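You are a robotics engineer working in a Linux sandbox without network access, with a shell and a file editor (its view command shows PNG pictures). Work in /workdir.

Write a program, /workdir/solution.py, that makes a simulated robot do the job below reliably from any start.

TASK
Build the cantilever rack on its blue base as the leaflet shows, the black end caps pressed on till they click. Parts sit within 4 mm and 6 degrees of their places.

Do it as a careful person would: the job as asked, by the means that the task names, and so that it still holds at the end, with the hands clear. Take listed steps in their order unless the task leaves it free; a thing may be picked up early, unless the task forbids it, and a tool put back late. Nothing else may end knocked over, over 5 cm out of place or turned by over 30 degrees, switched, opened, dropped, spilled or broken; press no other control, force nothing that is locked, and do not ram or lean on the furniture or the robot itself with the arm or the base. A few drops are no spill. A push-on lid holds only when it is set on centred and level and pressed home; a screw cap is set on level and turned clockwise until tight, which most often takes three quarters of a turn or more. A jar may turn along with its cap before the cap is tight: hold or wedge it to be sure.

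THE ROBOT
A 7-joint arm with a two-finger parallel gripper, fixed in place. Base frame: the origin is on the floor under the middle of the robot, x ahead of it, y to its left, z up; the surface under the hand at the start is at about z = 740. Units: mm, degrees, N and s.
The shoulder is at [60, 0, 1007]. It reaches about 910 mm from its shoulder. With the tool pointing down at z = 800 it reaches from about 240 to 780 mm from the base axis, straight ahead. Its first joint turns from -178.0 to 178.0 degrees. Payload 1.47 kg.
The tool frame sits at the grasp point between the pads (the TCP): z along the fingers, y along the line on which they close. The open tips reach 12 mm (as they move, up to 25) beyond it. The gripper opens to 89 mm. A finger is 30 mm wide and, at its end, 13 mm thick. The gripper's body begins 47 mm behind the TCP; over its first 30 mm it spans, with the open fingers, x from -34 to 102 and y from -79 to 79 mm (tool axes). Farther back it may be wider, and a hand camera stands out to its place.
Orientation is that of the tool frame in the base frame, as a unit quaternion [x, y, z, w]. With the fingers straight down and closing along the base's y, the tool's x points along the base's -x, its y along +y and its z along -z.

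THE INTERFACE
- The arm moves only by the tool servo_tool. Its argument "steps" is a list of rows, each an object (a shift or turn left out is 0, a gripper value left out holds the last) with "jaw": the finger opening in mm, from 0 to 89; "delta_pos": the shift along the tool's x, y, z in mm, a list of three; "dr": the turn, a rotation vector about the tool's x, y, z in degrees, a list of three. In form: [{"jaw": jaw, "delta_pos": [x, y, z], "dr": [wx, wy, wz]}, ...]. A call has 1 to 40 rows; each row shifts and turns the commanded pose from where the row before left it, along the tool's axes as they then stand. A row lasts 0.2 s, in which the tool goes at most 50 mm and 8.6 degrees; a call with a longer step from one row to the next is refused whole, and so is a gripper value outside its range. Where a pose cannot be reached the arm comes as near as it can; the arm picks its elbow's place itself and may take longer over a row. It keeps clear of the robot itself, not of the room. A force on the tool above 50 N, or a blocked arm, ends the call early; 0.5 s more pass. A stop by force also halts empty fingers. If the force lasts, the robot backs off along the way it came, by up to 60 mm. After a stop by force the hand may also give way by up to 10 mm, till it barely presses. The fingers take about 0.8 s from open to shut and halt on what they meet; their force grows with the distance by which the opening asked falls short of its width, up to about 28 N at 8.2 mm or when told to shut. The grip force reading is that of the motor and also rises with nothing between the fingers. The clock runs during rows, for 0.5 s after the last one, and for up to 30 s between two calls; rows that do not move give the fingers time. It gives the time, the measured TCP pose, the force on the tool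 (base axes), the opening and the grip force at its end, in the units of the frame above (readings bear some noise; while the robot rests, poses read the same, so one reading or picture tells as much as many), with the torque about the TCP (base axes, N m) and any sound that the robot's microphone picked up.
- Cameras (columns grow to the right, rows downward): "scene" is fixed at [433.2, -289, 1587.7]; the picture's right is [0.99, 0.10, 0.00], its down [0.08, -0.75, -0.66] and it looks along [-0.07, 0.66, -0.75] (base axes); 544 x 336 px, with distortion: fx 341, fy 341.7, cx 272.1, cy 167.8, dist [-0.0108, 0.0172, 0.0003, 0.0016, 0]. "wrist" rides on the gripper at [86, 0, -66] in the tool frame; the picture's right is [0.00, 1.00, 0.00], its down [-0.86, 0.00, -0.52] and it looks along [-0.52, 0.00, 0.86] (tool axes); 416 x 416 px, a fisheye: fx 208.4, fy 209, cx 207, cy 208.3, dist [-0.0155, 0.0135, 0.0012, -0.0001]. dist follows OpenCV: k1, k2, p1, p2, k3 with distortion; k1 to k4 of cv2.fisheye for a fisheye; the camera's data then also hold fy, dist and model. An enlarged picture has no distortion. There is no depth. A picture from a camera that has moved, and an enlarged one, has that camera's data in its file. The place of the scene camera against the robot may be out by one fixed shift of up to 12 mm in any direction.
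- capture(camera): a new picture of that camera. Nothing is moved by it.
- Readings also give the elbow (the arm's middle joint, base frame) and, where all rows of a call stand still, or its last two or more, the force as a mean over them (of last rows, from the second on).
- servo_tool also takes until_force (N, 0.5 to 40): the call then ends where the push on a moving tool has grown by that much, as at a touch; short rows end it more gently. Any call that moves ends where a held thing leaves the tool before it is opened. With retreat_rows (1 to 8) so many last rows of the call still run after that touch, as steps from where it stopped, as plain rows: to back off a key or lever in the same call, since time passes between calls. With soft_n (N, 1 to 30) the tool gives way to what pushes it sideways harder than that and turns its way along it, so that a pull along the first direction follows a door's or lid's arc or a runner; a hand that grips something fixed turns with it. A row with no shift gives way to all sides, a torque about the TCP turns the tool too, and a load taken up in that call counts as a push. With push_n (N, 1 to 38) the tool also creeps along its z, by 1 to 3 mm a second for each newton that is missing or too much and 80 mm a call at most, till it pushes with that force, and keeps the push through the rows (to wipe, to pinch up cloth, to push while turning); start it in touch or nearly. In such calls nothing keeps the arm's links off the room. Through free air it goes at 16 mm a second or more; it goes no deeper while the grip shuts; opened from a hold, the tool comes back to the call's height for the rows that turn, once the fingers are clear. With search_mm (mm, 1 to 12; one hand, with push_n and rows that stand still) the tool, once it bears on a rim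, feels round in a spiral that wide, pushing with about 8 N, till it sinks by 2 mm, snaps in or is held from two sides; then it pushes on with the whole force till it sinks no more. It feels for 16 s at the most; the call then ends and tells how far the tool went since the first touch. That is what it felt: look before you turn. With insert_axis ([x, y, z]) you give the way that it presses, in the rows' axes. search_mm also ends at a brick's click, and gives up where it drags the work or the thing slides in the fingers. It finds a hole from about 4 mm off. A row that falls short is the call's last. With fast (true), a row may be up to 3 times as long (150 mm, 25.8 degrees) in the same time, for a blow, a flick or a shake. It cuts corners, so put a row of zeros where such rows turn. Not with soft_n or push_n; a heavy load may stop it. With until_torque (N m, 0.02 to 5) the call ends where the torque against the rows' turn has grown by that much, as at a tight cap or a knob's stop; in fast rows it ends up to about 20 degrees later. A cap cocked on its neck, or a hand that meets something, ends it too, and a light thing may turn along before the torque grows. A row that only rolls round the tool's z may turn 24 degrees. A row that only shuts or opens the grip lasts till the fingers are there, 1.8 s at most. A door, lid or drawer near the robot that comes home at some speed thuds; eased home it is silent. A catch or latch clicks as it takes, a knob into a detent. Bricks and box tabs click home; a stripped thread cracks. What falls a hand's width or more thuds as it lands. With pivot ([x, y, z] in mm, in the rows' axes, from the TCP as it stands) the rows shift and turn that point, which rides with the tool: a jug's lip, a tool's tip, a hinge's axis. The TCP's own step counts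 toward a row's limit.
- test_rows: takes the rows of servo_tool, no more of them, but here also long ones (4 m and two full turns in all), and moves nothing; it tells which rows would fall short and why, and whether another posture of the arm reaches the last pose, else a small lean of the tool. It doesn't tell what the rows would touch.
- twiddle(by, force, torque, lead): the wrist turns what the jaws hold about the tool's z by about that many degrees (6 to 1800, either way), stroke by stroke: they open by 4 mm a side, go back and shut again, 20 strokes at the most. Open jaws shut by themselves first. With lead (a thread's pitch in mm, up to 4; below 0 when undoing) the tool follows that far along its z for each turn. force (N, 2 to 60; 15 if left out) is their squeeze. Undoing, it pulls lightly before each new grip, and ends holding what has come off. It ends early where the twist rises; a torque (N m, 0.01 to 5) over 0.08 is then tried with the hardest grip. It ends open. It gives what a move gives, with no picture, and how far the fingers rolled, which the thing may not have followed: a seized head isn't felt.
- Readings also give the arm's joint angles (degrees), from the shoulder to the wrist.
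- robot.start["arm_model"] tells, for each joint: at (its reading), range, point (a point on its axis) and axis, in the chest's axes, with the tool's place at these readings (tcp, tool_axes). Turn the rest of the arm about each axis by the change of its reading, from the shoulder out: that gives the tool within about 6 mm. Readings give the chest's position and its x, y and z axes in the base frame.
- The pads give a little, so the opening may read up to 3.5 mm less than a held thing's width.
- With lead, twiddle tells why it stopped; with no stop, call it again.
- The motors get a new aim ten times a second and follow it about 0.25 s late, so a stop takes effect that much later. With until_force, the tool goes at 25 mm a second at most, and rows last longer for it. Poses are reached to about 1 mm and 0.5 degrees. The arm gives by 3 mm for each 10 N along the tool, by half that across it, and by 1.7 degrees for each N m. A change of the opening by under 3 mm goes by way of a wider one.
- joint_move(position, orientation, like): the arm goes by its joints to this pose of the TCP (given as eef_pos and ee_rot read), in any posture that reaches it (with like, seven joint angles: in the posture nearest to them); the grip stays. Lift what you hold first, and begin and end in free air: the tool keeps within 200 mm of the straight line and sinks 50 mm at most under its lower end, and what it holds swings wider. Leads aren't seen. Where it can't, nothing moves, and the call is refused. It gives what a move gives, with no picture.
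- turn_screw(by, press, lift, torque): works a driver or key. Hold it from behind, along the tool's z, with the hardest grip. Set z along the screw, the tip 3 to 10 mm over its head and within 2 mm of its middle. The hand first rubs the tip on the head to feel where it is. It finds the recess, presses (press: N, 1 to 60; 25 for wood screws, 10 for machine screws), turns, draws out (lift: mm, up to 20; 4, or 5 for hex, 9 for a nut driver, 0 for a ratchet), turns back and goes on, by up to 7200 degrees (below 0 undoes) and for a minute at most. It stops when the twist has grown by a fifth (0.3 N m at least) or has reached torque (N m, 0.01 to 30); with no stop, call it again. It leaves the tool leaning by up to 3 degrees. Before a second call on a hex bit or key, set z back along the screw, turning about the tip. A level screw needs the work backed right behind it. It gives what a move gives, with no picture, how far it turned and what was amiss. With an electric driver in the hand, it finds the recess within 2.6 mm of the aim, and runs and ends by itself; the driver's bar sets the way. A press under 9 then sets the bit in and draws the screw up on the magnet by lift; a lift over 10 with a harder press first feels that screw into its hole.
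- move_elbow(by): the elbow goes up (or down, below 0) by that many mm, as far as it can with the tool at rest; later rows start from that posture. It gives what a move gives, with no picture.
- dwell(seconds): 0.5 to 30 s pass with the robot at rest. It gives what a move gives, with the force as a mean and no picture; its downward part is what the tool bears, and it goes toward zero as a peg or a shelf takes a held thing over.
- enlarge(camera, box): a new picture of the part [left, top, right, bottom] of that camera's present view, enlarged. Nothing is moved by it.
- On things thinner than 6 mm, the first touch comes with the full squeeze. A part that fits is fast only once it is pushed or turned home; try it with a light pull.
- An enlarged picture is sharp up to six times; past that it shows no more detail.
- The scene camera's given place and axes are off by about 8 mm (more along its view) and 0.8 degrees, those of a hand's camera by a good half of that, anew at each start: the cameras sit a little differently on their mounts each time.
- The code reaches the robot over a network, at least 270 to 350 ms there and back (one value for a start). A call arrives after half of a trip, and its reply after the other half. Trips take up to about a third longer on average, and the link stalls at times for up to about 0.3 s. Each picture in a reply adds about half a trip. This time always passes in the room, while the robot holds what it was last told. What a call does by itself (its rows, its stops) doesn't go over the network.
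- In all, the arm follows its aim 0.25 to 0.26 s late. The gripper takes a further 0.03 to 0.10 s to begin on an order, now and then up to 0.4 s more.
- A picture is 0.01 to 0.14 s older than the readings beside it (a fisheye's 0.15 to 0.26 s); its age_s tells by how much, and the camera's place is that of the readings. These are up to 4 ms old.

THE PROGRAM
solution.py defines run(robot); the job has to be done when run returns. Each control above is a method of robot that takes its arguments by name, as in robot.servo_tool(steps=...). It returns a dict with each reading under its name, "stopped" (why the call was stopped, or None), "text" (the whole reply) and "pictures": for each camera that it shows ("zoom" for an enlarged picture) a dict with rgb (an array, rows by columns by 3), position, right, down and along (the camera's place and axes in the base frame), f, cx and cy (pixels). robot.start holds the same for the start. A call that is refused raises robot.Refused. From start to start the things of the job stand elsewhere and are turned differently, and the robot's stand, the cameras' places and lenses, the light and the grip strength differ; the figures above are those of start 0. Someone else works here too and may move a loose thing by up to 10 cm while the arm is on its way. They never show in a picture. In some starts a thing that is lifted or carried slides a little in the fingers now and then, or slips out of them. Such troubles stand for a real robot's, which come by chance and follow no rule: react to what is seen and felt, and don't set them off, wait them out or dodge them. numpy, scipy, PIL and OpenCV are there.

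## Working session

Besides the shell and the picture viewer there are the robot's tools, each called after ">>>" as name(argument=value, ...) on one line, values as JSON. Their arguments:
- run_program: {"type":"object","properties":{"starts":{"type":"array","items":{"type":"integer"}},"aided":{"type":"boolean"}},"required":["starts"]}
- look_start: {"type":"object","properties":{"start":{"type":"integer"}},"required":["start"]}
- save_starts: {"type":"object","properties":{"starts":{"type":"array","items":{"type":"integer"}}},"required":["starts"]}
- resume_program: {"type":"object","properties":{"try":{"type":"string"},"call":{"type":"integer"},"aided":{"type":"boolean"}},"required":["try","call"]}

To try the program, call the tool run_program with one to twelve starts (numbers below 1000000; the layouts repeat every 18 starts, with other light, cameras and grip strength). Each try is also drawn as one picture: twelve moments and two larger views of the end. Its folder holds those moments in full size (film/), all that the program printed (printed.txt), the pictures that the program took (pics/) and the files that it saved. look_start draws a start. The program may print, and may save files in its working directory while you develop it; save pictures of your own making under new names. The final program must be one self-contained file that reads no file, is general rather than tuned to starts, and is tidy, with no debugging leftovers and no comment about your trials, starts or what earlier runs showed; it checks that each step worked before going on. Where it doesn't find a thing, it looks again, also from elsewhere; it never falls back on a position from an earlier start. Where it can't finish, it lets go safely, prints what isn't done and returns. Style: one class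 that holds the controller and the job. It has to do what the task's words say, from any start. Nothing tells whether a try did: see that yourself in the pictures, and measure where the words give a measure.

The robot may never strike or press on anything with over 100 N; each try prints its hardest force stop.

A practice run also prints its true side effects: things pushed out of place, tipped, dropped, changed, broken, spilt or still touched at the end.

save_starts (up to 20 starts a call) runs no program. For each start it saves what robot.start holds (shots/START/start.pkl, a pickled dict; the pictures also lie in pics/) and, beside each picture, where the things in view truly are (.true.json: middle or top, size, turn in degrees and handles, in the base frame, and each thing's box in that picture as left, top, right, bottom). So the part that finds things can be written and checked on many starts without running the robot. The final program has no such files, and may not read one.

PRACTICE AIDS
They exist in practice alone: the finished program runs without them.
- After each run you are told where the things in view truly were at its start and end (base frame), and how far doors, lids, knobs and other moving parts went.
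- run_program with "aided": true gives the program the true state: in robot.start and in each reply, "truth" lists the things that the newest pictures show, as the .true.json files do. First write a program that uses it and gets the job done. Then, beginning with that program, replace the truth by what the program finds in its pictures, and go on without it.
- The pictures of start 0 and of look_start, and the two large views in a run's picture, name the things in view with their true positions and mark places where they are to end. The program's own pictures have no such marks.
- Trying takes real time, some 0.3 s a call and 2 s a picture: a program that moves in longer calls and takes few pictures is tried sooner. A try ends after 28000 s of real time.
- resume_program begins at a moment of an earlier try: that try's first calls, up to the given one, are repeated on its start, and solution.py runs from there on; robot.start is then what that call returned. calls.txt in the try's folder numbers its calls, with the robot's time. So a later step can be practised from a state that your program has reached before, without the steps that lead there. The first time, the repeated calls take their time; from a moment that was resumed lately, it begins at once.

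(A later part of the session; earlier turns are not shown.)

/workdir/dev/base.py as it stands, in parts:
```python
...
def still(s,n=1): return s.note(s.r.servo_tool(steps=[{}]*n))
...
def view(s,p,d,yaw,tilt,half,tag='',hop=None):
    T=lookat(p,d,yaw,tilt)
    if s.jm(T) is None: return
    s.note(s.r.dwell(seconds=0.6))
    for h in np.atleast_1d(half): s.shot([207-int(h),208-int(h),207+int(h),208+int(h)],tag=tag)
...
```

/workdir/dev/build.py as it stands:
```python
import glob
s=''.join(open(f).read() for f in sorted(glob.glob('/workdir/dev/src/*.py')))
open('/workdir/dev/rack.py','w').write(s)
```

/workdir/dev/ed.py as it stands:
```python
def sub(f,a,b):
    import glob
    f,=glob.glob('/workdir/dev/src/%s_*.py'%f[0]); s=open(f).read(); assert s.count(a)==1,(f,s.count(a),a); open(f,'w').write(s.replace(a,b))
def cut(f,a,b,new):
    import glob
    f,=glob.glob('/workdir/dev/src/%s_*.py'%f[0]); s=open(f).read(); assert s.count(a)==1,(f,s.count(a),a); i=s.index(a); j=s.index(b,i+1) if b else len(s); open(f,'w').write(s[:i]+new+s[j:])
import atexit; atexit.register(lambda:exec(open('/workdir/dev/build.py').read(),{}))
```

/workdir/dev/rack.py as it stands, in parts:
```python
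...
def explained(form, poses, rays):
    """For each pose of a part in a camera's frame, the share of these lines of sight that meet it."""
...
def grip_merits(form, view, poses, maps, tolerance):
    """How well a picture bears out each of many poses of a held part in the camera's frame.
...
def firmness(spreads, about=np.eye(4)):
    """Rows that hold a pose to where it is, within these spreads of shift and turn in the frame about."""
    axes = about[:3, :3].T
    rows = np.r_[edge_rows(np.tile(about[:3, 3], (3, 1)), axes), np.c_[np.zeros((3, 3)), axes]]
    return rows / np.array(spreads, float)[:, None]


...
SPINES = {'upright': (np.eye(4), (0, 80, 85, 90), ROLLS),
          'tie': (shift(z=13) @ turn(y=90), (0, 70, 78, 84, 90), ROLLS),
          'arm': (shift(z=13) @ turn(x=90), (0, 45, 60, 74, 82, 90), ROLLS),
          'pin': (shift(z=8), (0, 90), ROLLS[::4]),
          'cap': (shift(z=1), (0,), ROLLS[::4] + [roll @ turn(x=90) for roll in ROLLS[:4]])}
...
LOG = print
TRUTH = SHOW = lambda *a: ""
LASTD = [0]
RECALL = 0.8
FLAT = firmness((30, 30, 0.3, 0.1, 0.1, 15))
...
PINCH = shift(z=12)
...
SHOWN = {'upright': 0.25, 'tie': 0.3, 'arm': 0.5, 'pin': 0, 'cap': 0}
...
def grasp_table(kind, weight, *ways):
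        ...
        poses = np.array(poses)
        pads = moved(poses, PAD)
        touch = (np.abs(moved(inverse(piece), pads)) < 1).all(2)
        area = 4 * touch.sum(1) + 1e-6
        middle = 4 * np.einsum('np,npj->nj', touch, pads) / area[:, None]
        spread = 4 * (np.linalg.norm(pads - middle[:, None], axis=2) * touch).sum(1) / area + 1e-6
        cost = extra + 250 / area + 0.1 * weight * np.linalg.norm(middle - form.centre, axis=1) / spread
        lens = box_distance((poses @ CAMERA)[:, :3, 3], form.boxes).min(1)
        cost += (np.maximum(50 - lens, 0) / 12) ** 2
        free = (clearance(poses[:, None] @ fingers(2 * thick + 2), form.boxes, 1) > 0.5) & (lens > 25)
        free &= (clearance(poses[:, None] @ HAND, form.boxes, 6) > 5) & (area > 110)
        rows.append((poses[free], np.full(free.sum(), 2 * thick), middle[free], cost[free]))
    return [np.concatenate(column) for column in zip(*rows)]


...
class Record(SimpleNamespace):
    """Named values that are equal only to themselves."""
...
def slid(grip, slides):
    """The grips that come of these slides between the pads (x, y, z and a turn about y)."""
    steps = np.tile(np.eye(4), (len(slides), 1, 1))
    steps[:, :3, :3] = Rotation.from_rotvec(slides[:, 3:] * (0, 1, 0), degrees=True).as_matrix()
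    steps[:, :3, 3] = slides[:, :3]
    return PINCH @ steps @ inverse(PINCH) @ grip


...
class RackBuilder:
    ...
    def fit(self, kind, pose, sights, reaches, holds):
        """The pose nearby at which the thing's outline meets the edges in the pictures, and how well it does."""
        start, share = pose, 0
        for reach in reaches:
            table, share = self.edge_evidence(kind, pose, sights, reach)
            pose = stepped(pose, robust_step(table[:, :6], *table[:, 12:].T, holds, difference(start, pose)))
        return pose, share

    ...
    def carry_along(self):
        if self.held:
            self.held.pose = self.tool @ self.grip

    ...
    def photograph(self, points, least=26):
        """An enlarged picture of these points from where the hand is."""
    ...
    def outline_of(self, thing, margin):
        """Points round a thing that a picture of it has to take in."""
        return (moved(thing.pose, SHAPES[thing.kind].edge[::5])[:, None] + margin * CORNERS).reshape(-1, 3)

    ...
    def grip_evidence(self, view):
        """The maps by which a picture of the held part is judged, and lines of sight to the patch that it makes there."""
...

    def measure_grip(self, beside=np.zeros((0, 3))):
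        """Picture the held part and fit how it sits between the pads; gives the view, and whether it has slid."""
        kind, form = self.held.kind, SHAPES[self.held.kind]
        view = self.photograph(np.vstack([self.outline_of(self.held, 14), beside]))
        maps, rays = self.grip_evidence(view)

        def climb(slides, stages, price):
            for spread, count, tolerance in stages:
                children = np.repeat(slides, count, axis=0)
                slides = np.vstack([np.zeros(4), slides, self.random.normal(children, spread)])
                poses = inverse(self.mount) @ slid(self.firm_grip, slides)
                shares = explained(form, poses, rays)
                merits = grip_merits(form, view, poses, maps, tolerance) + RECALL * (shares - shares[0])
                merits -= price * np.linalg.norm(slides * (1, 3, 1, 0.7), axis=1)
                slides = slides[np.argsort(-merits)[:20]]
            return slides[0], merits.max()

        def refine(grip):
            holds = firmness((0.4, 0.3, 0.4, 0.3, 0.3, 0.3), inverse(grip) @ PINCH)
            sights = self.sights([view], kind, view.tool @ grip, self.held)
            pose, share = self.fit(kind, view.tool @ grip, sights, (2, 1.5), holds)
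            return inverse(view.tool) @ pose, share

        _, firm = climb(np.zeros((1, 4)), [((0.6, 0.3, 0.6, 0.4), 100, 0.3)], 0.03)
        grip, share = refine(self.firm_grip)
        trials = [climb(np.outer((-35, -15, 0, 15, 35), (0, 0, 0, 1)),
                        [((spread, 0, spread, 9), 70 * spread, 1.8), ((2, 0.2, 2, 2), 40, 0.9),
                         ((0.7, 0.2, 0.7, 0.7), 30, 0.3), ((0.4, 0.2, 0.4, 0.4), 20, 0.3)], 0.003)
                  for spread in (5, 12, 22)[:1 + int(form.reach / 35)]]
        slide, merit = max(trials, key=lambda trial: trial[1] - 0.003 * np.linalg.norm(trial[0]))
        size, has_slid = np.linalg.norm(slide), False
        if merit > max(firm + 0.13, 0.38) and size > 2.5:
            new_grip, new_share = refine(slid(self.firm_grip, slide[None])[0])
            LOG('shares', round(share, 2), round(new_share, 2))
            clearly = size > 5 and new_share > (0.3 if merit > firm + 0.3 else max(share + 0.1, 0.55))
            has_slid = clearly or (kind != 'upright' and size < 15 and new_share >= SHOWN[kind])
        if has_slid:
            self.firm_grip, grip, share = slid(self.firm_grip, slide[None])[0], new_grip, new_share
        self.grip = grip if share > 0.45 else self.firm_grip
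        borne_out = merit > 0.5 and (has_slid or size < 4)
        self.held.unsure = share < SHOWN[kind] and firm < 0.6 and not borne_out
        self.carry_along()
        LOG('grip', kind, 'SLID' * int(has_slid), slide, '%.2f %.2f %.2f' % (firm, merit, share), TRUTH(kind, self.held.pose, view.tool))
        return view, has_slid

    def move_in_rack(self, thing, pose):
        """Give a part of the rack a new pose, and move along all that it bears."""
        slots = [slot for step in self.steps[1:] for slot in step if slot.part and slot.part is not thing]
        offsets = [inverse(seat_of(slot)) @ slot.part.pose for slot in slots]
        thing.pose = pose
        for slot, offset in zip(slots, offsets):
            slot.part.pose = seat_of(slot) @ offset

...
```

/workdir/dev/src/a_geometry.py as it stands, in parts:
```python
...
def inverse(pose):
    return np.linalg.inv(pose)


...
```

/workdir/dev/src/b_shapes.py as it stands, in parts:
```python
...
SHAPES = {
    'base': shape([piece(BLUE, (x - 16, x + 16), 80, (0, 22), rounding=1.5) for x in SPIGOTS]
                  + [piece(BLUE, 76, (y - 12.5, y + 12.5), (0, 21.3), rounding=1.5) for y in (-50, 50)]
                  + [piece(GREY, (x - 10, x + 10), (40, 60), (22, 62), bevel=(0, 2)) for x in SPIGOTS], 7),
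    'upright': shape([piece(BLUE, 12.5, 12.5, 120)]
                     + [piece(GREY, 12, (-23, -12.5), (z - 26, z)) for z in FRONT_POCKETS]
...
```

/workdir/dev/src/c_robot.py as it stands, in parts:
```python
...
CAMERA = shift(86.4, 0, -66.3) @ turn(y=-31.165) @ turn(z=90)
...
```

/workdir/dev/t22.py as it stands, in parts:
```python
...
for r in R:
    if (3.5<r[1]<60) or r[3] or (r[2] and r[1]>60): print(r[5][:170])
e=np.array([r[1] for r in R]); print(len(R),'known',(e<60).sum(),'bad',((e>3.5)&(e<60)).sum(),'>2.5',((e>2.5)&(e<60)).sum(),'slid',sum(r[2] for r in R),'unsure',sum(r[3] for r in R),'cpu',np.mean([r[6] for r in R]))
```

```bash
cd /workdir/dev; cat src/h_move.py
```

```text
    # ------------------------------------------------------------ moving

    def call(self, control, **arguments):
        reply = getattr(self.robot, control)(**arguments)
        self.resting = control in ('dwell', 'enlarge')
        self.heard += str(reply.get('heard', ''))
        if 'eef_pos' in reply:
            self.reading = reply
            self.tool = frame(Rotation.from_quat(reply['ee_rot']).as_matrix(), reply['eef_pos'] - self.bias)
            self.carry_along()
            if self.held and (reply['finger_gap'] < 3 or 'left the tool' in str(reply['stopped'])):
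                lost, self.held = self.held, None
                self.forget(lost)
                raise Stuck(f'the {lost.kind} slipped out of the fingers')
        return reply

    def forget(self, thing):
        """Strike a thing from what is known, and note its spot for another look."""
        self.things.remove(thing)
        self.doubts.append(thing.pose[:3, 3].copy())
        if thing.slot:
            thing.slot.part = None

    def doubt_near(self, boxes, reach, *without):
        """Note the loose parts within reach of these boxes for another look, since they may be disturbed."""
        self.doubts += [thing.pose[:3, 3].copy() for thing in self.loose() if thing not in without
                        and clearance((thing.pose @ SHAPES[thing.kind].boxes)[None], boxes, reach)[0] < reach]

    def carry_along(self):
        if self.held:
            self.held.pose = self.tool @ self.grip

    @property
    def joints(self):
        return np.array(self.reading['joint angles'], float)

    def obstacles(self, *without):
        """The boxes of all that stands on the table and around it, but these things and what is held."""
        boxes = [self.scenery(self.held, *without)[0], [POLE, COLUMN], self.reserved]
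        return np.concatenate(boxes + [leaflet.pose @ LEAFLET_BACK for leaflet in self.all_of('leaflet')])

    def free_space(self, joints, enough):
        """How near the arm, the hand and what it holds come to anything in each posture."""
        body = np.concatenate([HAND, fingers(self.reading['finger_gap'])]
                              + ([self.grip @ SHAPES[self.held.kind].boxes] if self.held else []))
        obstacles = np.concatenate([self.obstacles(), [GROUND]])
        return np.minimum(clearance(tool_poses(joints)[:, None] @ body, obstacles, enough),
                          self.arm_space(joints, enough))

    def arm_space(self, joints, enough, *without):
        obstacles = np.concatenate([self.obstacles(*without), [GROUND]])
        return clearance(link_boxes(joints), obstacles[(obstacles != COLUMN).any((1, 2))], enough)

    def is_free(self, start, end):
        """Whether the way between two postures, straight in the joints, keeps well clear of everything."""
        share = np.linspace(0, 1, int(np.abs(end - start).max() / 2.5) + 3)
        joints = start + share[:, None] * (end - start)
        space = self.free_space(joints, 30)
        places = tool_poses(joints)[:, :3, 3]
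        need = np.minimum(space[0] - 1 + 0.1 * np.linalg.norm(places - places[0], axis=1),
                          space[-1] - 1 + 0.1 * np.linalg.norm(places - places[-1], axis=1))
        return (space >= np.minimum(need, 25)).all()

    def exposure(self, joints):
        """Roughly the chance that the held part would end on the floor if it fell in each posture."""
        places = (tool_poses(joints) @ self.grip)[:, :3, 3]
        return 0.5 * np.exp(np.minimum(-self.inset(places) / (15 + 0.45 * np.abs(places[:, 2] - TABLE_Z)), 0.7))

    def waypoints(self, ends):
        """Postures that lie scattered round two postures, above them and between them, and some with the arm drawn in."""
        near = ends[0] + np.r_[np.zeros(36), np.ones(36), self.random.random(60)][:, None] * (ends[1] - ends[0])
        poses = tool_poses(near)
        poses[72:, 2, 3] = tool_poses(ends)[:, 2, 3].min()
        for pose, offset in zip(poses, self.random.uniform((-200, -150, 0), (240, 150, 400), (len(near), 3))):
            pose[:3, 3] += turn(z=azimuth(pose[:3, 3]))[:3, :3] @ offset * self.random.uniform(0.2, 1)
        guess = near.copy()
        guess[::2, 2] *= self.random.random(len(near) // 2)
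        over, reached = solve_joints(poses, guess, 7)
        tucked = ends[0] + self.random.integers(0, 3, (16, 7)) / 2 * (ends[1] - ends[0])
        tucked[:, 1:4:2] = self.random.uniform((-30, 60), (15, 120), (16, 2))
        jittered = self.random.normal(np.repeat(ends, 16, axis=0), 9)
        nodes = np.vstack([over[reached & (np.abs(over - near).max(1) < 90)], tucked, jittered])
        return nodes[np.isfinite(awkwardness(nodes))]

    def route(self, goal, direct, effort):
        """A short free way from here to the posture goal; with a part in the hand, a low one over the table."""
        ends = np.array([self.joints, goal])
        if direct and not self.held and self.is_free(*ends):
            return [goal]
        nodes = np.vstack([self.waypoints(ends) for _ in range(effort)])
        space = self.free_space(nodes, 60)
        nodes, cramp = np.vstack([ends, nodes[space > 26]]), np.r_[0, 0, 60 - space[space > 26]]
        length = np.linalg.norm((nodes[:, None] - nodes) * (1, 1, 1, 1, 0.4, 0.4, 0.2), axis=2) + 20
        if self.held:
            middles = self.exposure((nodes[:, None] + nodes).reshape(-1, 7) / 2).reshape(length.shape)
            length *= 1 + 4 * (4 * middles + middles.diagonal() + middles.diagonal()[:, None])
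        length += 20 + cramp + cramp[:, None]
        if not direct:
            length[0, 1] = length[1, 0] = np.inf
        free = set()
        for _ in range(400):
            distance, previous = dijkstra(length, indices=0, return_predecessors=True)
            if np.isinf(distance[1]):
                break
            way = [1]
            while way[0]:
                way.insert(0, previous[way[0]])
            for i, j in sorted(set(zip(way, way[1:])) - free, key=min):
                if not self.is_free(nodes[i], nodes[j]):
                    length[i, j] = length[j, i] = np.inf
                    break
                free.add((i, j))
            else:
                return list(nodes[way[1:]])
        return []

    def swing_to(self, goal):
        """Move the joints straight to this posture, in legs that keep near the straight line."""
        start = self.joints
        span = np.abs(goal - start).max()
        places = tool_poses(start + np.linspace(0, 1, 9)[:, None] * (goal - start))[:, :3, 3]
        bulge = np.linalg.norm(places - np.linspace(places[0], places[-1], 9), axis=1).max()
        if bulge < 110 and places[:, 2].min() > places[[0, -1], 2].min() - 25 and span < 170:
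            pose = tool_poses(goal[None])[0]
            try:
                return span < 0.3 or self.check(self.call(
                    'joint_move', position=pose[:3, 3].tolist(), like=goal.tolist(),
                    orientation=Rotation.from_matrix(pose[:3, :3]).as_quat().tolist()))
            except self.robot.Refused:
                if span < 30:
                    raise
        self.swing_to((start + goal) / 2)
        return self.swing_to(goal)

    def check(self, reply):
        """A move that was to be free and was stopped has met something that isn't known."""
        if reply['stopped']:
            self.doubts.append(self.tool[:3, 3].copy())
            raise Stuck(f"a move was stopped: {reply['stopped']}")

    def travel(self, goal):
        """Go to this posture by a free way."""
        direct = True
        for effort in (1, 1, 2, 3):
            try:
                for joints in self.route(goal, direct, effort):
                    self.swing_to(joints)
                    if (joints == goal).all():
                        return
            except self.robot.Refused:
                direct = False
        raise Stuck('there is no free way')

    def go(self, tool, like):
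        """Bring the tool to this pose by a free way, in a posture like the given one."""
        joints, reached = solve_joints(tool[None], like[None])
        try:
            if not reached[0]:
                raise Stuck('a pose is out of reach')
            self.travel(joints[0])
        except Stuck:
            self.barred.append(like)
            raise

    def glide(self, *poses, pace=40.0, **options):
        """Move the tool through these poses on straight lines, at pace mm a row, then let it come to rest."""
        rows, last = [], self.tool
        for pose in poses:
            step = difference(last, pose)
            count = int(max(np.linalg.norm(step[:3]) / pace, np.linalg.norm(step[3:]) / 7)) + 1
            for aim in [stepped(last, step * (k + 1) / count) for k in range(count)]:
                row = difference(last, aim).round(1)
                rows.append({'delta_pos': row[:3].tolist(), 'dr': row[3:].tolist()})
                last = stepped(last, row)
        rows.append({})
        for first in range(0, len(rows), 40):
            reply = self.call('servo_tool', steps=rows[first:first + 40], **options)
            if reply['stopped']:
                break
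        return reply

    def set_jaw(self, gap):
        return self.call('servo_tool', steps=[{'jaw': float(gap)}])

    # ------------------------------------------------------------ looking

    def photograph(self, points, least=26):
        """An enlarged picture of these points from where the hand is."""
        if not self.resting:
            self.call('dwell', seconds=0.5)
        lens = self.robot.start['pictures']['wrist']
        shown = np.isinf(ray_hits(self.mount[:3, 3], moved(inverse(self.tool), points), HAND[:3])).all(1)
        local = moved(inverse(self.tool @ self.mount), points[shown] if shown.any() else points)
        angle = np.arctan2(np.hypot(*local[:, :2].T), local[:, 2])
        pixels = unit(local[:, :2]) * angle[:, None] * lens['f'] + (lens['cx'], lens['cy'])
        half = np.clip(np.ptp(pixels, axis=0).max() / 2, least, 0.68 * lens['f'])
        middle = np.clip((pixels.min(0) + pixels.max(0)) / 2, half, np.array(lens['rgb'].shape[1::-1]) - half)
        reply = self.call('enlarge', camera='wrist', box=np.r_[middle - half, middle + half].astype(int).tolist())
        view = self.make_view(reply['pictures']['zoom'], self.reading['finger_gap'])
        self.bias += 0.3 * (self.tool - view.tool)[:3, 3]
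        self.tool = view.tool
        self.carry_along()
        return view

    def look(self, centre, reach, earlier=(), distances=(300, 380, 460), leans=(12, 24, 36), rolls=(0,), near=None):
        """Picture a disc from a free place, and from another side than the earlier views do."""
        poses, slants = [], []
        for distance, lean, heading, roll in product(distances, leans, range(0, 360, 30), rolls):
            back = (turn(z=heading) @ turn(y=lean))[:3, 2]
            place = centre + distance * back
            outward = turn(z=azimuth(place) + roll)[:3, 0]
            side = unit(np.cross(outward, back))
            axes = np.array([np.cross(back, side), side, -back]).T
            poses.append(frame(axes, place) @ turn(y=min(20, 2500 / reach + 3)) @ shift(*-CAMERA[:3, 3]))
            slants.append(np.r_[back, distance])
        slants = np.array(slants)
        joints, cost = postures(np.array(poses))
        cost += slants[:, 3] / 150 + np.abs(joints - (self.joints if near is None else near)).max(1) / 90
        cost += 2 * (slants[:, 2] > np.cos(np.radians(min(leans) + 1)))
        for view in earlier:
            parallax = np.degrees(np.arccos(slants[:, :3] @ unit((view.tool @ CAMERA)[:3, 3] - centre) * 0.9999))
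            cost += (np.maximum(45 - parallax, 0) / 18) ** 2
        tall = self.scenery(self.held)[0]
        tall = tall[box_distance(centre[None], tall)[0] > 25]
        if len(tall):
            hits = ray_hits(centre, centre + slants[:, :3], tall @ np.diag([1.2, 1.2, 1.2, 1]))
            cost += 5 * (hits.min(1) < slants[:, 3])
        good = np.flatnonzero(np.isfinite(cost))
        good = good[self.free_space(joints[good], 30) >= 30]
        for k in good[np.argsort(cost[good])][:4]:
            try:
                self.travel(joints[k])
            except Stuck:
                continue
            return [self.photograph(centre + reach * np.r_[np.eye(3)[:2], -np.eye(3)[:2]] @ unit(poses[k][:3, :3].T))]
        return []

    def look_round(self, centre, reach, sides, **options):
        views = []
        for _ in range(sides):
            views += self.look(centre, reach, views, **options)
        return views
```

```bash
cd /workdir/dev; cat > /tmp/e.py <<'EOF'
from ed import *
cut('j','        def climb(slides, stages, price):','    def move_in_rack(self','''        def climb(slides, stages, price, recall):
            for spread, count, tolerance in stages:
                children = np.repeat(slides, count, axis=0)
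                slides = np.vstack([np.zeros(4), slides, self.random.normal(children, spread)])
                poses = inverse(self.mount) @ slid(self.firm_grip, slides)
                merits = grip_merits(form, view, poses, maps, tolerance)
                merits -= price * np.linalg.norm(slides * (1, 3, 1, 0.7), axis=1)
                if recall:
                    shares = explained(form, poses, rays)
                    merits += recall * (shares - shares[0])
                slides = slides[np.argsort(-merits)[:20]]
            return slides[0], merits.max()

        def refine(slide):
            grip = slid(self.firm_grip, slide[None])[0]
            holds = firmness((0.4, 0.3, 0.4, 0.3, 0.3, 0.3), inverse(grip) @ PINCH)
            sights = self.sights([view], kind, view.tool @ grip, self.held)
            pose, share = self.fit(kind, view.tool @ grip, sights, (2, 1.5), holds)
            return inverse(view.tool) @ pose, share

        _, firm = climb(np.zeros((1, 4)), [((0.6, 0.3, 0.6, 0.4), 100, 0.3)], 0.03, 0)
        grip, share = refine(np.zeros(4))
        starts = np.outer((-35, -12, 0, 12, 35), (0, 0, 0, 1))
        finish = [((1.5, 0.2, 1.5, 1.5), 30, 0.9), ((0.7, 0.2, 0.7, 0.7), 30, 0.3), ((0.4, 0.2, 0.4, 0.4), 20, 0.3)]
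        slide, merit = climb(starts, [((6, 0, 6, 9), 420, 1.8)] + finish, 0.008, 0)
        size, accepted = np.linalg.norm(slide), None
        if merit > max(firm + 0.13, 0.38) and size > 2.5:
            new_grip, new_share = refine(slide)
            LOG('shares', round(share, 2), round(new_share, 2))
            clearly = size > 5 and new_share > max(share + 0.1, 0.4 if merit > firm + 0.3 else 0.55)
            if clearly or (kind != 'upright' and new_share >= SHOWN[kind]):
                accepted, grip, share = slide, new_grip, new_share
        borne_out = merit > 0.5 and (accepted is not None or size < 4)
        covered = explained(form, (inverse(self.mount) @ grip)[None], rays)[0]
        if share < SHOWN[kind] or (len(rays) > 100 and covered < 0.85):
            trials = [climb(starts, [((spread, 0, spread, 9), 1200, 1.8), ((4, 0, 4, 4), 60, 1.8)] + finish, 0.003, RECALL)
                      for spread in (12, 22)]
            far, far_merit = max(trials, key=lambda trial: trial[1])
            new_grip, new_share = refine(far)
            gain = explained(form, (inverse(self.mount) @ new_grip)[None], rays)[0] - covered
            LOG('shares', 'far', far.round(1), '%.2f %.2f cov %.2f gain %.2f' % (far_merit, new_share, covered, gain))
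            if far_merit > max(merit, firm) + 0.15 and new_share > 0.4 and np.linalg.norm(far) > 5 and (gain > 0.1 or new_share > share + 0.1):
                accepted, grip, share, borne_out = far, new_grip, new_share, True
        if accepted is not None:
            self.firm_grip = slid(self.firm_grip, accepted[None])[0]
        self.grip = grip if share > 0.45 else self.firm_grip
        self.held.unsure = share < SHOWN[kind] and firm < 0.6 and not borne_out
        self.carry_along()
        LOG('grip', kind, 'SLID' * int(accepted is not None), slide if accepted is None else accepted, '%.2f %.2f %.2f' % (firm, merit, share), TRUTH(kind, self.held.pose, view.tool))
        return view, accepted is not None

''')
sub('d','RECALL = 0.8','RECALL = 0.6')
EOF
PYTHONPATH=. python3 /tmp/e.py; grep -n "def cut" -A12 ed.py; export OMP_NUM_THREADS=1 OPENBLAS_NUM_THREADS=1; sed -i 's/r\[5\]\[:170\]/r[5].replace("np.float64","")[:230]/' t22.py; time python3 t22.py v3
```

```text
4:def cut(f,a,b,new):
5-    import glob
6-    f,=glob.glob('/workdir/dev/src/%s_*.py'%f[0]); s=open(f).read(); assert s.count(a)==1,(f,s.count(a),a); i=s.index(a); j=s.index(b,i+1) if b else len(s); open(f,'w').write(s[:i]+new+s[j:])
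7-import atexit; atexit.register(lambda:exec(open('/workdir/dev/build.py').read(),{}))
2 149 232 e0 174.1 e 171.5  cap SLID [ 0.05 -0.6  -3.03  5.08] 0.62 0.76 0.45  ('shares', (0.32), (0.45))
10 149 322 e0 36.6 e 36.6 UNSURE upright  [-2.66  0.27 -1.2  20.59] 0.44 0.66 0.16 T[-16.   -0.5 -33. ] tilt 0/21 ('shares', (0.16), (0.35)) ('shares', 'far', array([-7.7, -0.5,  3.6, 20.8]), '0.78 0.62 cov 0.99 gain -0.03')
61 152 292 e0 4.2 e 4.2  upright  [ 3.94 -0.42  1.23 -0.86] 0.13 0.41 0.37 T[-2.3 -0.4 -3.4] tilt 0/0 ('shares', (0.37), (0.38))
92 152 960 e0 170.3 e 171.5  cap SLID [ 0.13 -0.45  1.64  4.86] 0.48 0.76 0.73  ('shares', (0.48), (0.73))
116 153 447 e0 3.2 e 3.6  arm  [-1.06  0.18 -2.14 -1.09] 0.71 0.78 0.75 T[-2.4  0.4 -2.7] tilt 16/20
141 155 237 e0 38.0 e 39.2  upright  [2.78 0.45 4.5  2.54] 0.45 0.82 0.68 T[-26.9   0.5 -28.5] tilt 1/16 ('shares', (0.68), (0.68))
142 155 247 e0 37.0 e 27.1  upright SLID [2.99 0.37 4.15 2.62] 0.32 0.81 0.68 T[-19.2   0.7 -19.1] tilt 3/16 ('shares', (0.24), (0.68))
143 155 250 e0 27.8 e 27.4  upright  [-0.09  0.03  0.01  0.09] 0.84 0.85 0.63 T[-20.    0.3 -18.7] tilt 0/13
144 155 270 e0 39.8 e 41.4  upright  [-3.31  0.1   8.46  2.06] 0.40 0.75 0.61 T[-23.8   0.8 -33.8] tilt 0/17 ('shares', (0.61), (0.5))
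145 155 273 e0 31.4 e 31.0  upright  [ 0.42  0.02 -0.25  0.05] 0.89 0.92 0.57 T[-22.5   1.1 -21.3] tilt 0/15
146 155 284 e0 30.2 e 29.7  upright  [-0.11  0.03  0.3   0.03] 0.86 0.91 0.82 T[-21.8   1.3 -20.1] tilt 0/14
169 155 906 e0 14.0 e 13.5  arm  [1.84 0.12 0.54 0.91] 0.43 0.66 0.60 T[ -3.9 -12.8  -1.4] tilt 15/91
170 155 911 e0 14.5 e 14.1  arm  [ 1.91  0.11  0.28 -1.05] 0.48 0.70 0.60 T[ -4.4 -13.3  -1.7] tilt 15/89
195 167 403 e0 30.8 e 30.8  tie  [ 4.47 -0.56  0.82  1.38] 0.24 0.33 0.59 T[30.8  0.1 -1.1] tilt 90/89
196 167 408 e0 30.9 e 30.9 UNSURE tie  [-7.22 -0.51  0.09  1.64] 0.05 0.30 0.14 T[30.1 -0.1 -6.9] tilt 0/4 ('shares', 'far', array([-32.8,  -0.4,   5.4,   3.3]), '0.45 0.36 cov 0.99 gain -0.02')
202 167 495 e0 213.7 e 210.0  tie SLID [18.68 -0.63 12.55 -0.9 ] 0.55 0.64 0.83 T[  -2.4 -204.4  -48.2] tilt 86/90 ('shares', 'far', array([18.7, -0.6, 12.5, -0.9]), '0.81 0.83 cov 0.75 gain 0.11')
220 167 705 e0 48.3 e 8.9  tie SLID [41.61 -0.74  8.62 -8.3 ] 0.29 0.44 0.91 T[-4.5 -1.1 -7.7] tilt 98/100 ('shares', (0.38), (0.59)) ('shares', 'far', array([41.6, -0.7,  8.6, -8.3]), '0.97 0.91 cov 0.79 gain 0.20')
221 167 708 e0 46.3 e 7.8  tie SLID [ 38.74   0.17  12.58 -11.3 ] 0.43 0.60 0.89 T[-3.4 -1.1 -6.9] tilt 101/102 ('shares', (0.48), (0.84)) ('shares', 'far', array([ 38.7,   0.2,  12.6, -11.3]), '0.93 0.89 cov 0.83 gain 0.17')
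222 167 711 e0 44.2 e 5.6  tie SLID [31.37 -0.23 23.87 -2.82] 0.63 0.67 0.90 T[-1.1 -1.2 -5.4] tilt 92/93 ('shares', 'far', array([31.4, -0.2, 23.9, -2.8]), '0.91 0.90 cov 0.82 gain 0.17')
235 167 867 e0 228.4 e 227.2  tie SLID [-1.85 -0.63  2.12  1.89] 0.66 0.82 0.83 T[ -7.  215.  -73.2] tilt 90/85 ('shares', (0.75), (0.83))
245 167 987 e0 4.4 e 4.4  tie  [ 2.01 -0.34 -8.18 -1.13] 0.69 0.81 0.79 T[ 1.3 -0.1  4.2] tilt 89/90
246 167 990 e0 4.1 e 4.0  tie  [ 0.26 -0.12 -0.23  0.21] 0.83 0.84 0.78 T[ 3.2  0.  -2.4] tilt 90/90
329 157 301 e0 152.5 e 151.4  tie SLID [-14.03   0.08  -7.95  -9.26] 0.45 0.65 0.63 T[-28.2 145.1  32.5] tilt 0/0 ('shares', (0.76), (0.63))
331 157 307 e0 152.3 e 154.7  tie SLID [-5.9  -0.03  3.4   4.79] 0.42 0.55 0.65 T[-23.8 145.4  47.3] tilt 0/0 ('shares', (0.49), (0.65))
350 157 629 e0 5.1 e 4.3  arm SLID [ 1.67 -0.39  0.73 -2.74] 0.48 0.68 0.64 T[ 0.5  0.3 -4.3] tilt 18/15 ('shares', (0.65), (0.64))
372 168 608 e0 24.2 e 24.2 UNSURE arm  [ 7.36  0.77  3.18 -7.16] 0.22 0.39 0.10 T[ -4.5   0.3 -23.8] tilt 3/2 ('shares', (0.1), (0.11)) ('shares', 'far', array([ 5. , -0.2, 16.2, -3.3]), '0.71 0.18 cov 0.78 gain 0.16')
426 known 325 bad 20 >2.5 36 slid 47 unsure 3 cpu 0.44714989645539926
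real	1m44.820s
user	3m9.898s
sys	0m14.599s
```

```bash
cd /workdir/dev; cat > /tmp/e.py <<'EOF'
from ed import *
cut('j','    def measure_grip(self','    def move_in_rack(self','''    def measure_grip(self, beside=np.zeros((0, 3))):
        """Picture the held part and fit how it sits between the pads; gives the view, and whether it has slid."""
        kind, form = self.held.kind, SHAPES[self.held.kind]
        view = self.photograph(np.vstack([self.outline_of(self.held, 14), beside]))
        maps, rays = self.grip_evidence(view)

        def climb(slides, stages, price, fill=0.0):
            for spread, count, tolerance in stages:
                children = np.repeat(slides, count, axis=0)
                slides = np.vstack([np.zeros(4), slides, self.random.normal(children, spread)])
                poses = inverse(self.mount) @ slid(self.firm_grip, slides)
                merits = grip_merits(form, view, poses, maps, tolerance)
                merits -= price * np.linalg.norm(slides * (1, 3, 1, 0.7), axis=1)
                if fill:
                    shares = explained(form, poses, rays)
                    merits += fill * (shares - shares[0])
                slides = slides[np.argsort(-merits)[:20]]
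            return slides[0], merits.max()

        def refine(slide, merit):
            firm = slid(self.firm_grip, slide[None])[0]
            holds = firmness((0.4, 0.3, 0.4, 0.3, 0.3, 0.3), inverse(firm) @ PINCH)
            sights = self.sights([view], kind, view.tool @ firm, self.held)
            pose, share = self.fit(kind, view.tool @ firm, sights, (2, 1.5), holds)
            grip = inverse(view.tool) @ pose
            return Record(firm=firm, grip=grip, size=np.linalg.norm(slide), merit=merit, share=share, slide=slide,
                          filled=explained(form, (inverse(self.mount) @ grip)[None], rays)[0])

        starts = np.outer((-35, -12, 0, 12, 35), (0, 0, 0, 1))
        finish = [((1.5, 0.2, 1.5, 1.5), 30, 0.9), ((0.7, 0.2, 0.7, 0.7), 30, 0.3), ((0.4, 0.2, 0.4, 0.4), 20, 0.3)]
        best = still = refine(np.zeros(4), climb(np.zeros((1, 4)), [((0.6, 0.3, 0.6, 0.4), 100, 0.3)], 0.03)[1])
        near = refine(*climb(starts, [((6, 0, 6, 9), 420, 1.8)] + finish, 0.008))
        if near.merit > max(still.merit + 0.13, 0.38) and near.size > 2.5:
            enough = max(still.share + 0.1, 0.4 if near.merit > still.merit + 0.3 else 0.55)
            if (near.size > 5 and near.share > enough) or (kind != 'upright' and near.share >= SHOWN[kind]):
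                best = near
        if best.share < SHOWN[kind] or (kind != 'cap' and (near.merit < 0.42 or best.filled < 0.85 < len(rays) / 100)):
            far = refine(*max((climb(starts, [((spread, 0, spread, 9), 1200, 1.8), ((4, 0, 4, 4), 60, 1.8)] + finish, 0.003, 0.6)
                               for spread in (12, 22)), key=lambda trial: trial[1]))
            LOG('shares', 'far', far.slide.round(1), '%.2f %.2f cov %.2f>%.2f' % (far.merit, far.share, best.filled, far.filled))
            better = far.filled > best.filled + 0.1 or far.share > best.share + 0.1
            if better and far.merit > best.merit + 0.17 and far.share > 0.4 and far.size > 5:
                best = far
        self.firm_grip, self.grip = best.firm, best.grip if best.share > 0.45 else best.firm
        borne_out = best.merit > 0.6 or (near.merit > 0.5 and (best is near or near.size < 4))
        self.held.unsure = best.share < SHOWN[kind] and not borne_out
        self.carry_along()
        LOG('grip', kind, 'SLID' * (best is not still), near.slide if best is still else best.slide, '%.2f %.2f %.2f' % (still.merit, near.merit, best.share), TRUTH(kind, self.held.pose, view.tool))
        return view, best is not still

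''')
sub('d','RECALL = 0.6\n','')
EOF
PYTHONPATH=. python3 /tmp/e.py; export OMP_NUM_THREADS=1 OPENBLAS_NUM_THREADS=1; time python3 t22.py v4; cat t27.py
```

```text
2 149 232 e0 174.1 e 171.5  cap SLID [ 0.05 -0.6  -3.03  5.08] 0.62 0.76 0.45 
61 152 292 e0 4.2 e 4.2  upright  [ 3.94 -0.42  1.23 -0.86] 0.13 0.41 0.37 T[-2.3 -0.4 -3.4] tilt 0/0 ('shares', 'far', array([ 4.2, -0.5,  1.1, -1.1]), '0.44 0.38 cov 0.96>0.95')
92 152 960 e0 170.3 e 171.5  cap SLID [ 0.13 -0.45  1.64  4.86] 0.48 0.76 0.73 
116 153 447 e0 3.2 e 3.6  arm  [-1.06  0.18 -2.14 -1.09] 0.71 0.78 0.75 T[-2.4  0.4 -2.7] tilt 16/20
141 155 237 e0 38.0 e 39.2  upright  [2.78 0.45 4.5  2.54] 0.45 0.82 0.68 T[-26.9   0.5 -28.5] tilt 1/16
142 155 247 e0 37.0 e 27.1  upright SLID [2.99 0.37 4.15 2.62] 0.32 0.81 0.68 T[-19.2   0.7 -19.1] tilt 3/16
143 155 250 e0 27.8 e 27.4  upright  [-0.09  0.03  0.01  0.09] 0.84 0.85 0.63 T[-20.    0.3 -18.7] tilt 0/13
144 155 270 e0 39.8 e 41.4  upright  [-3.31  0.1   8.46  2.06] 0.40 0.75 0.61 T[-23.8   0.8 -33.8] tilt 0/17
145 155 273 e0 31.4 e 31.0  upright  [ 0.42  0.02 -0.25  0.05] 0.89 0.92 0.57 T[-22.5   1.1 -21.3] tilt 0/15
146 155 284 e0 30.2 e 29.7  upright  [-0.11  0.03  0.3   0.03] 0.86 0.91 0.82 T[-21.8   1.3 -20.1] tilt 0/14
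169 155 906 e0 14.0 e 13.5  arm  [1.84 0.12 0.54 0.91] 0.43 0.66 0.60 T[ -3.9 -12.8  -1.4] tilt 15/91
170 155 911 e0 14.5 e 14.1  arm  [ 1.91  0.11  0.28 -1.05] 0.48 0.70 0.60 T[ -4.4 -13.3  -1.7] tilt 15/89
196 167 408 e0 30.9 e 30.9 UNSURE tie  [-7.22 -0.51  0.09  1.64] 0.05 0.30 0.14 T[30.1 -0.1 -6.9] tilt 0/4 ('shares', 'far', array([-32.8,  -0.4,   5.4,   3.3]), '0.45 0.36 cov 0.99>0.97')
202 167 495 e0 213.7 e 210.0  tie SLID [18.68 -0.63 12.55 -0.9 ] 0.55 0.64 0.83 T[  -2.4 -204.4  -48.2] tilt 86/90 ('shares', 'far', array([18.7, -0.6, 12.5, -0.9]), '0.81 0.83 cov 0.75>0.87')
220 167 705 e0 48.3 e 8.9  tie SLID [41.61 -0.74  8.62 -8.3 ] 0.29 0.44 0.91 T[-4.5 -1.1 -7.7] tilt 98/100 ('shares', 'far', array([41.6, -0.7,  8.6, -8.3]), '0.97 0.91 cov 0.79>0.99')
221 167 708 e0 46.3 e 7.8  tie SLID [ 38.74   0.17  12.58 -11.3 ] 0.43 0.60 0.89 T[-3.4 -1.1 -6.9] tilt 101/102 ('shares', 'far', array([ 38.7,   0.2,  12.6, -11.3]), '0.93 0.89 cov 0.83>0.99')
222 167 711 e0 44.2 e 5.6  tie SLID [31.37 -0.23 23.87 -2.82] 0.63 0.67 0.90 T[-1.1 -1.2 -5.4] tilt 92/93 ('shares', 'far', array([31.4, -0.2, 23.9, -2.8]), '0.91 0.90 cov 0.82>0.99')
235 167 867 e0 228.4 e 227.2  tie SLID [-1.85 -0.63  2.12  1.89] 0.66 0.82 0.83 T[ -7.  215.  -73.2] tilt 90/85
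245 167 987 e0 4.4 e 4.4  tie  [ 2.01 -0.34 -8.18 -1.13] 0.69 0.81 0.79 T[ 1.3 -0.1  4.2] tilt 89/90
246 167 990 e0 4.1 e 4.0  tie  [ 0.26 -0.12 -0.23  0.21] 0.83 0.84 0.78 T[ 3.2  0.  -2.4] tilt 90/90
329 157 301 e0 152.5 e 151.4  tie SLID [-14.03   0.08  -7.95  -9.26] 0.45 0.65 0.63 T[-28.2 145.1  32.5] tilt 0/0
331 157 307 e0 152.3 e 154.7  tie SLID [-5.9  -0.03  3.4   4.79] 0.42 0.55 0.65 T[-23.8 145.4  47.3] tilt 0/0
350 157 629 e0 5.1 e 4.3  arm SLID [ 1.67 -0.39  0.73 -2.74] 0.48 0.68 0.64 T[ 0.5  0.3 -4.3] tilt 18/15
372 168 608 e0 24.2 e 24.2 UNSURE arm  [ 7.36  0.77  3.18 -7.16] 0.22 0.39 0.10 T[ -4.5   0.3 -23.8] tilt 3/2 ('shares', 'far', array([ 5. , -0.2, 16.2, -3.3]), '0.71 0.18 cov 0.78>0.94')
426 known 325 bad 18 >2.5 35 slid 49 unsure 2 cpu 0.4988019235915493
from rp import *
from top import top
import sys
r=Run(sys.argv[1]); b=r.at(int(sys.argv[2])); rack.LOG=print
k=b.held.kind; m=b.plan(k,[],b.stations(k),b.goals(b.open_slots()))
tool=shift(*m.site.way[0])@m.site.pose@inverse(b.grip); g,ok=solve_joints(tool[None],m.joints[None]); g=g[0]
print(b.joints,g,tool[:3,3],'space',b.free_space(np.array([b.joints,g]),60),'arm',b.arm_space(np.array([b.joints,g]),60))
ends=np.array([b.joints,g]); N=b.waypoints(ends); sp=b.free_space(N,60); N=N[sp>26]; print(len(N),'to start',sum(b.is_free(ends[0],n) for n in N),'to goal',sum(b.is_free(n,g) for n in N))
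for z in (10,30,60,100,150,200,250):
    j,ok=solve_joints((shift(z=z)@tool)[None],g[None]); print(z,j.round(),ok,b.free_space(j,60),b.arm_space(j,60),awkwardness(j),b.is_free(g,j[0]))
t0=time.time(); print([len(b.route(g,True,1)) for _ in range(5)],time.time()-t0)
cv2.imwrite('/tmp/m.png',top(b,tool[:3,3],500,700,extra=np.concatenate([link_boxes(g[None])[0],tool@HAND,link_boxes(b.joints[None])[0]]))[...,::-1])
real	1m55.136s
user	3m30.205s
sys	0m16.153s
```

```bash
cd /workdir/dev; cat > /tmp/e.py <<'EOF'
from ed import *
sub('e','''        cost += (np.maximum(50 - lens, 0) / 12) ** 2
''','''        off_axis = np.linalg.norm((inverse(SPINES[kind][0]) @ poses @ CAMERA)[:, :2, 3], axis=1)
        cost += (np.maximum(50 - lens, 0) / 12) ** 2 + (form.reach > 90) * (np.maximum(50 - off_axis, 0) / 18) ** 2
''')
EOF
PYTHONPATH=. python3 /tmp/e.py; export OMP_NUM_THREADS=1 OPENBLAS_NUM_THREADS=1; python3 t27.py 024_start159 534
```

```text
[ 32.    4.    2.2 134.1 -13.5  70.4 -17.5] [ 34.85  16.83   0.   116.79  -0.05  76.86  -0.  ] [369.34 215.21 840.89] space [28.42 59.7 ] arm [60. 60.]
161 to start 159 to goal 160
10 [[ 35.  16.   0. 116.  -0.  78.  -0.]] [ True] [60.] [60.] [0.] True
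30 [[ 35.  14.   0. 115.  -0.  81.  -0.]] [ True] [60.] [60.] [0.] True
60 [[ 35.  12.   0. 113.  -0.  86.  -0.]] [ True] [60.] [60.] [0.] True
100 [[ 35.   9.   0. 109.  -0.  92.  -0.]] [ True] [60.] [60.] [0.] True
150 [[ 35.   7.   0. 104.  -0. 100.  -0.]] [ True] [60.] [60.] [0.] True
200 [[ 35.   7.   0.  96.  -0. 108.  -0.]] [ True] [60.] [60.] [0.] True
250 [[ 35.   7.   0.  87.  -0. 116.  -0.]] [ True] [60.] [60.] [0.] True
[1, 1, 1, 1, 1] 0.29999375343322754
arm [560.  65. 751.] [0.01 0.27 0.96] r 503
arm [489. 130. 750.] [0.   0.26 0.96] r 448
arm [ 217. -272.  751.] [-0.    0.27  0.96] r 314
arm [ 454. -106.  774.] [ 0. -0.  1.] r 408
arm [ 385. -101.  759.] [-1. -0.  0.] r 340
```

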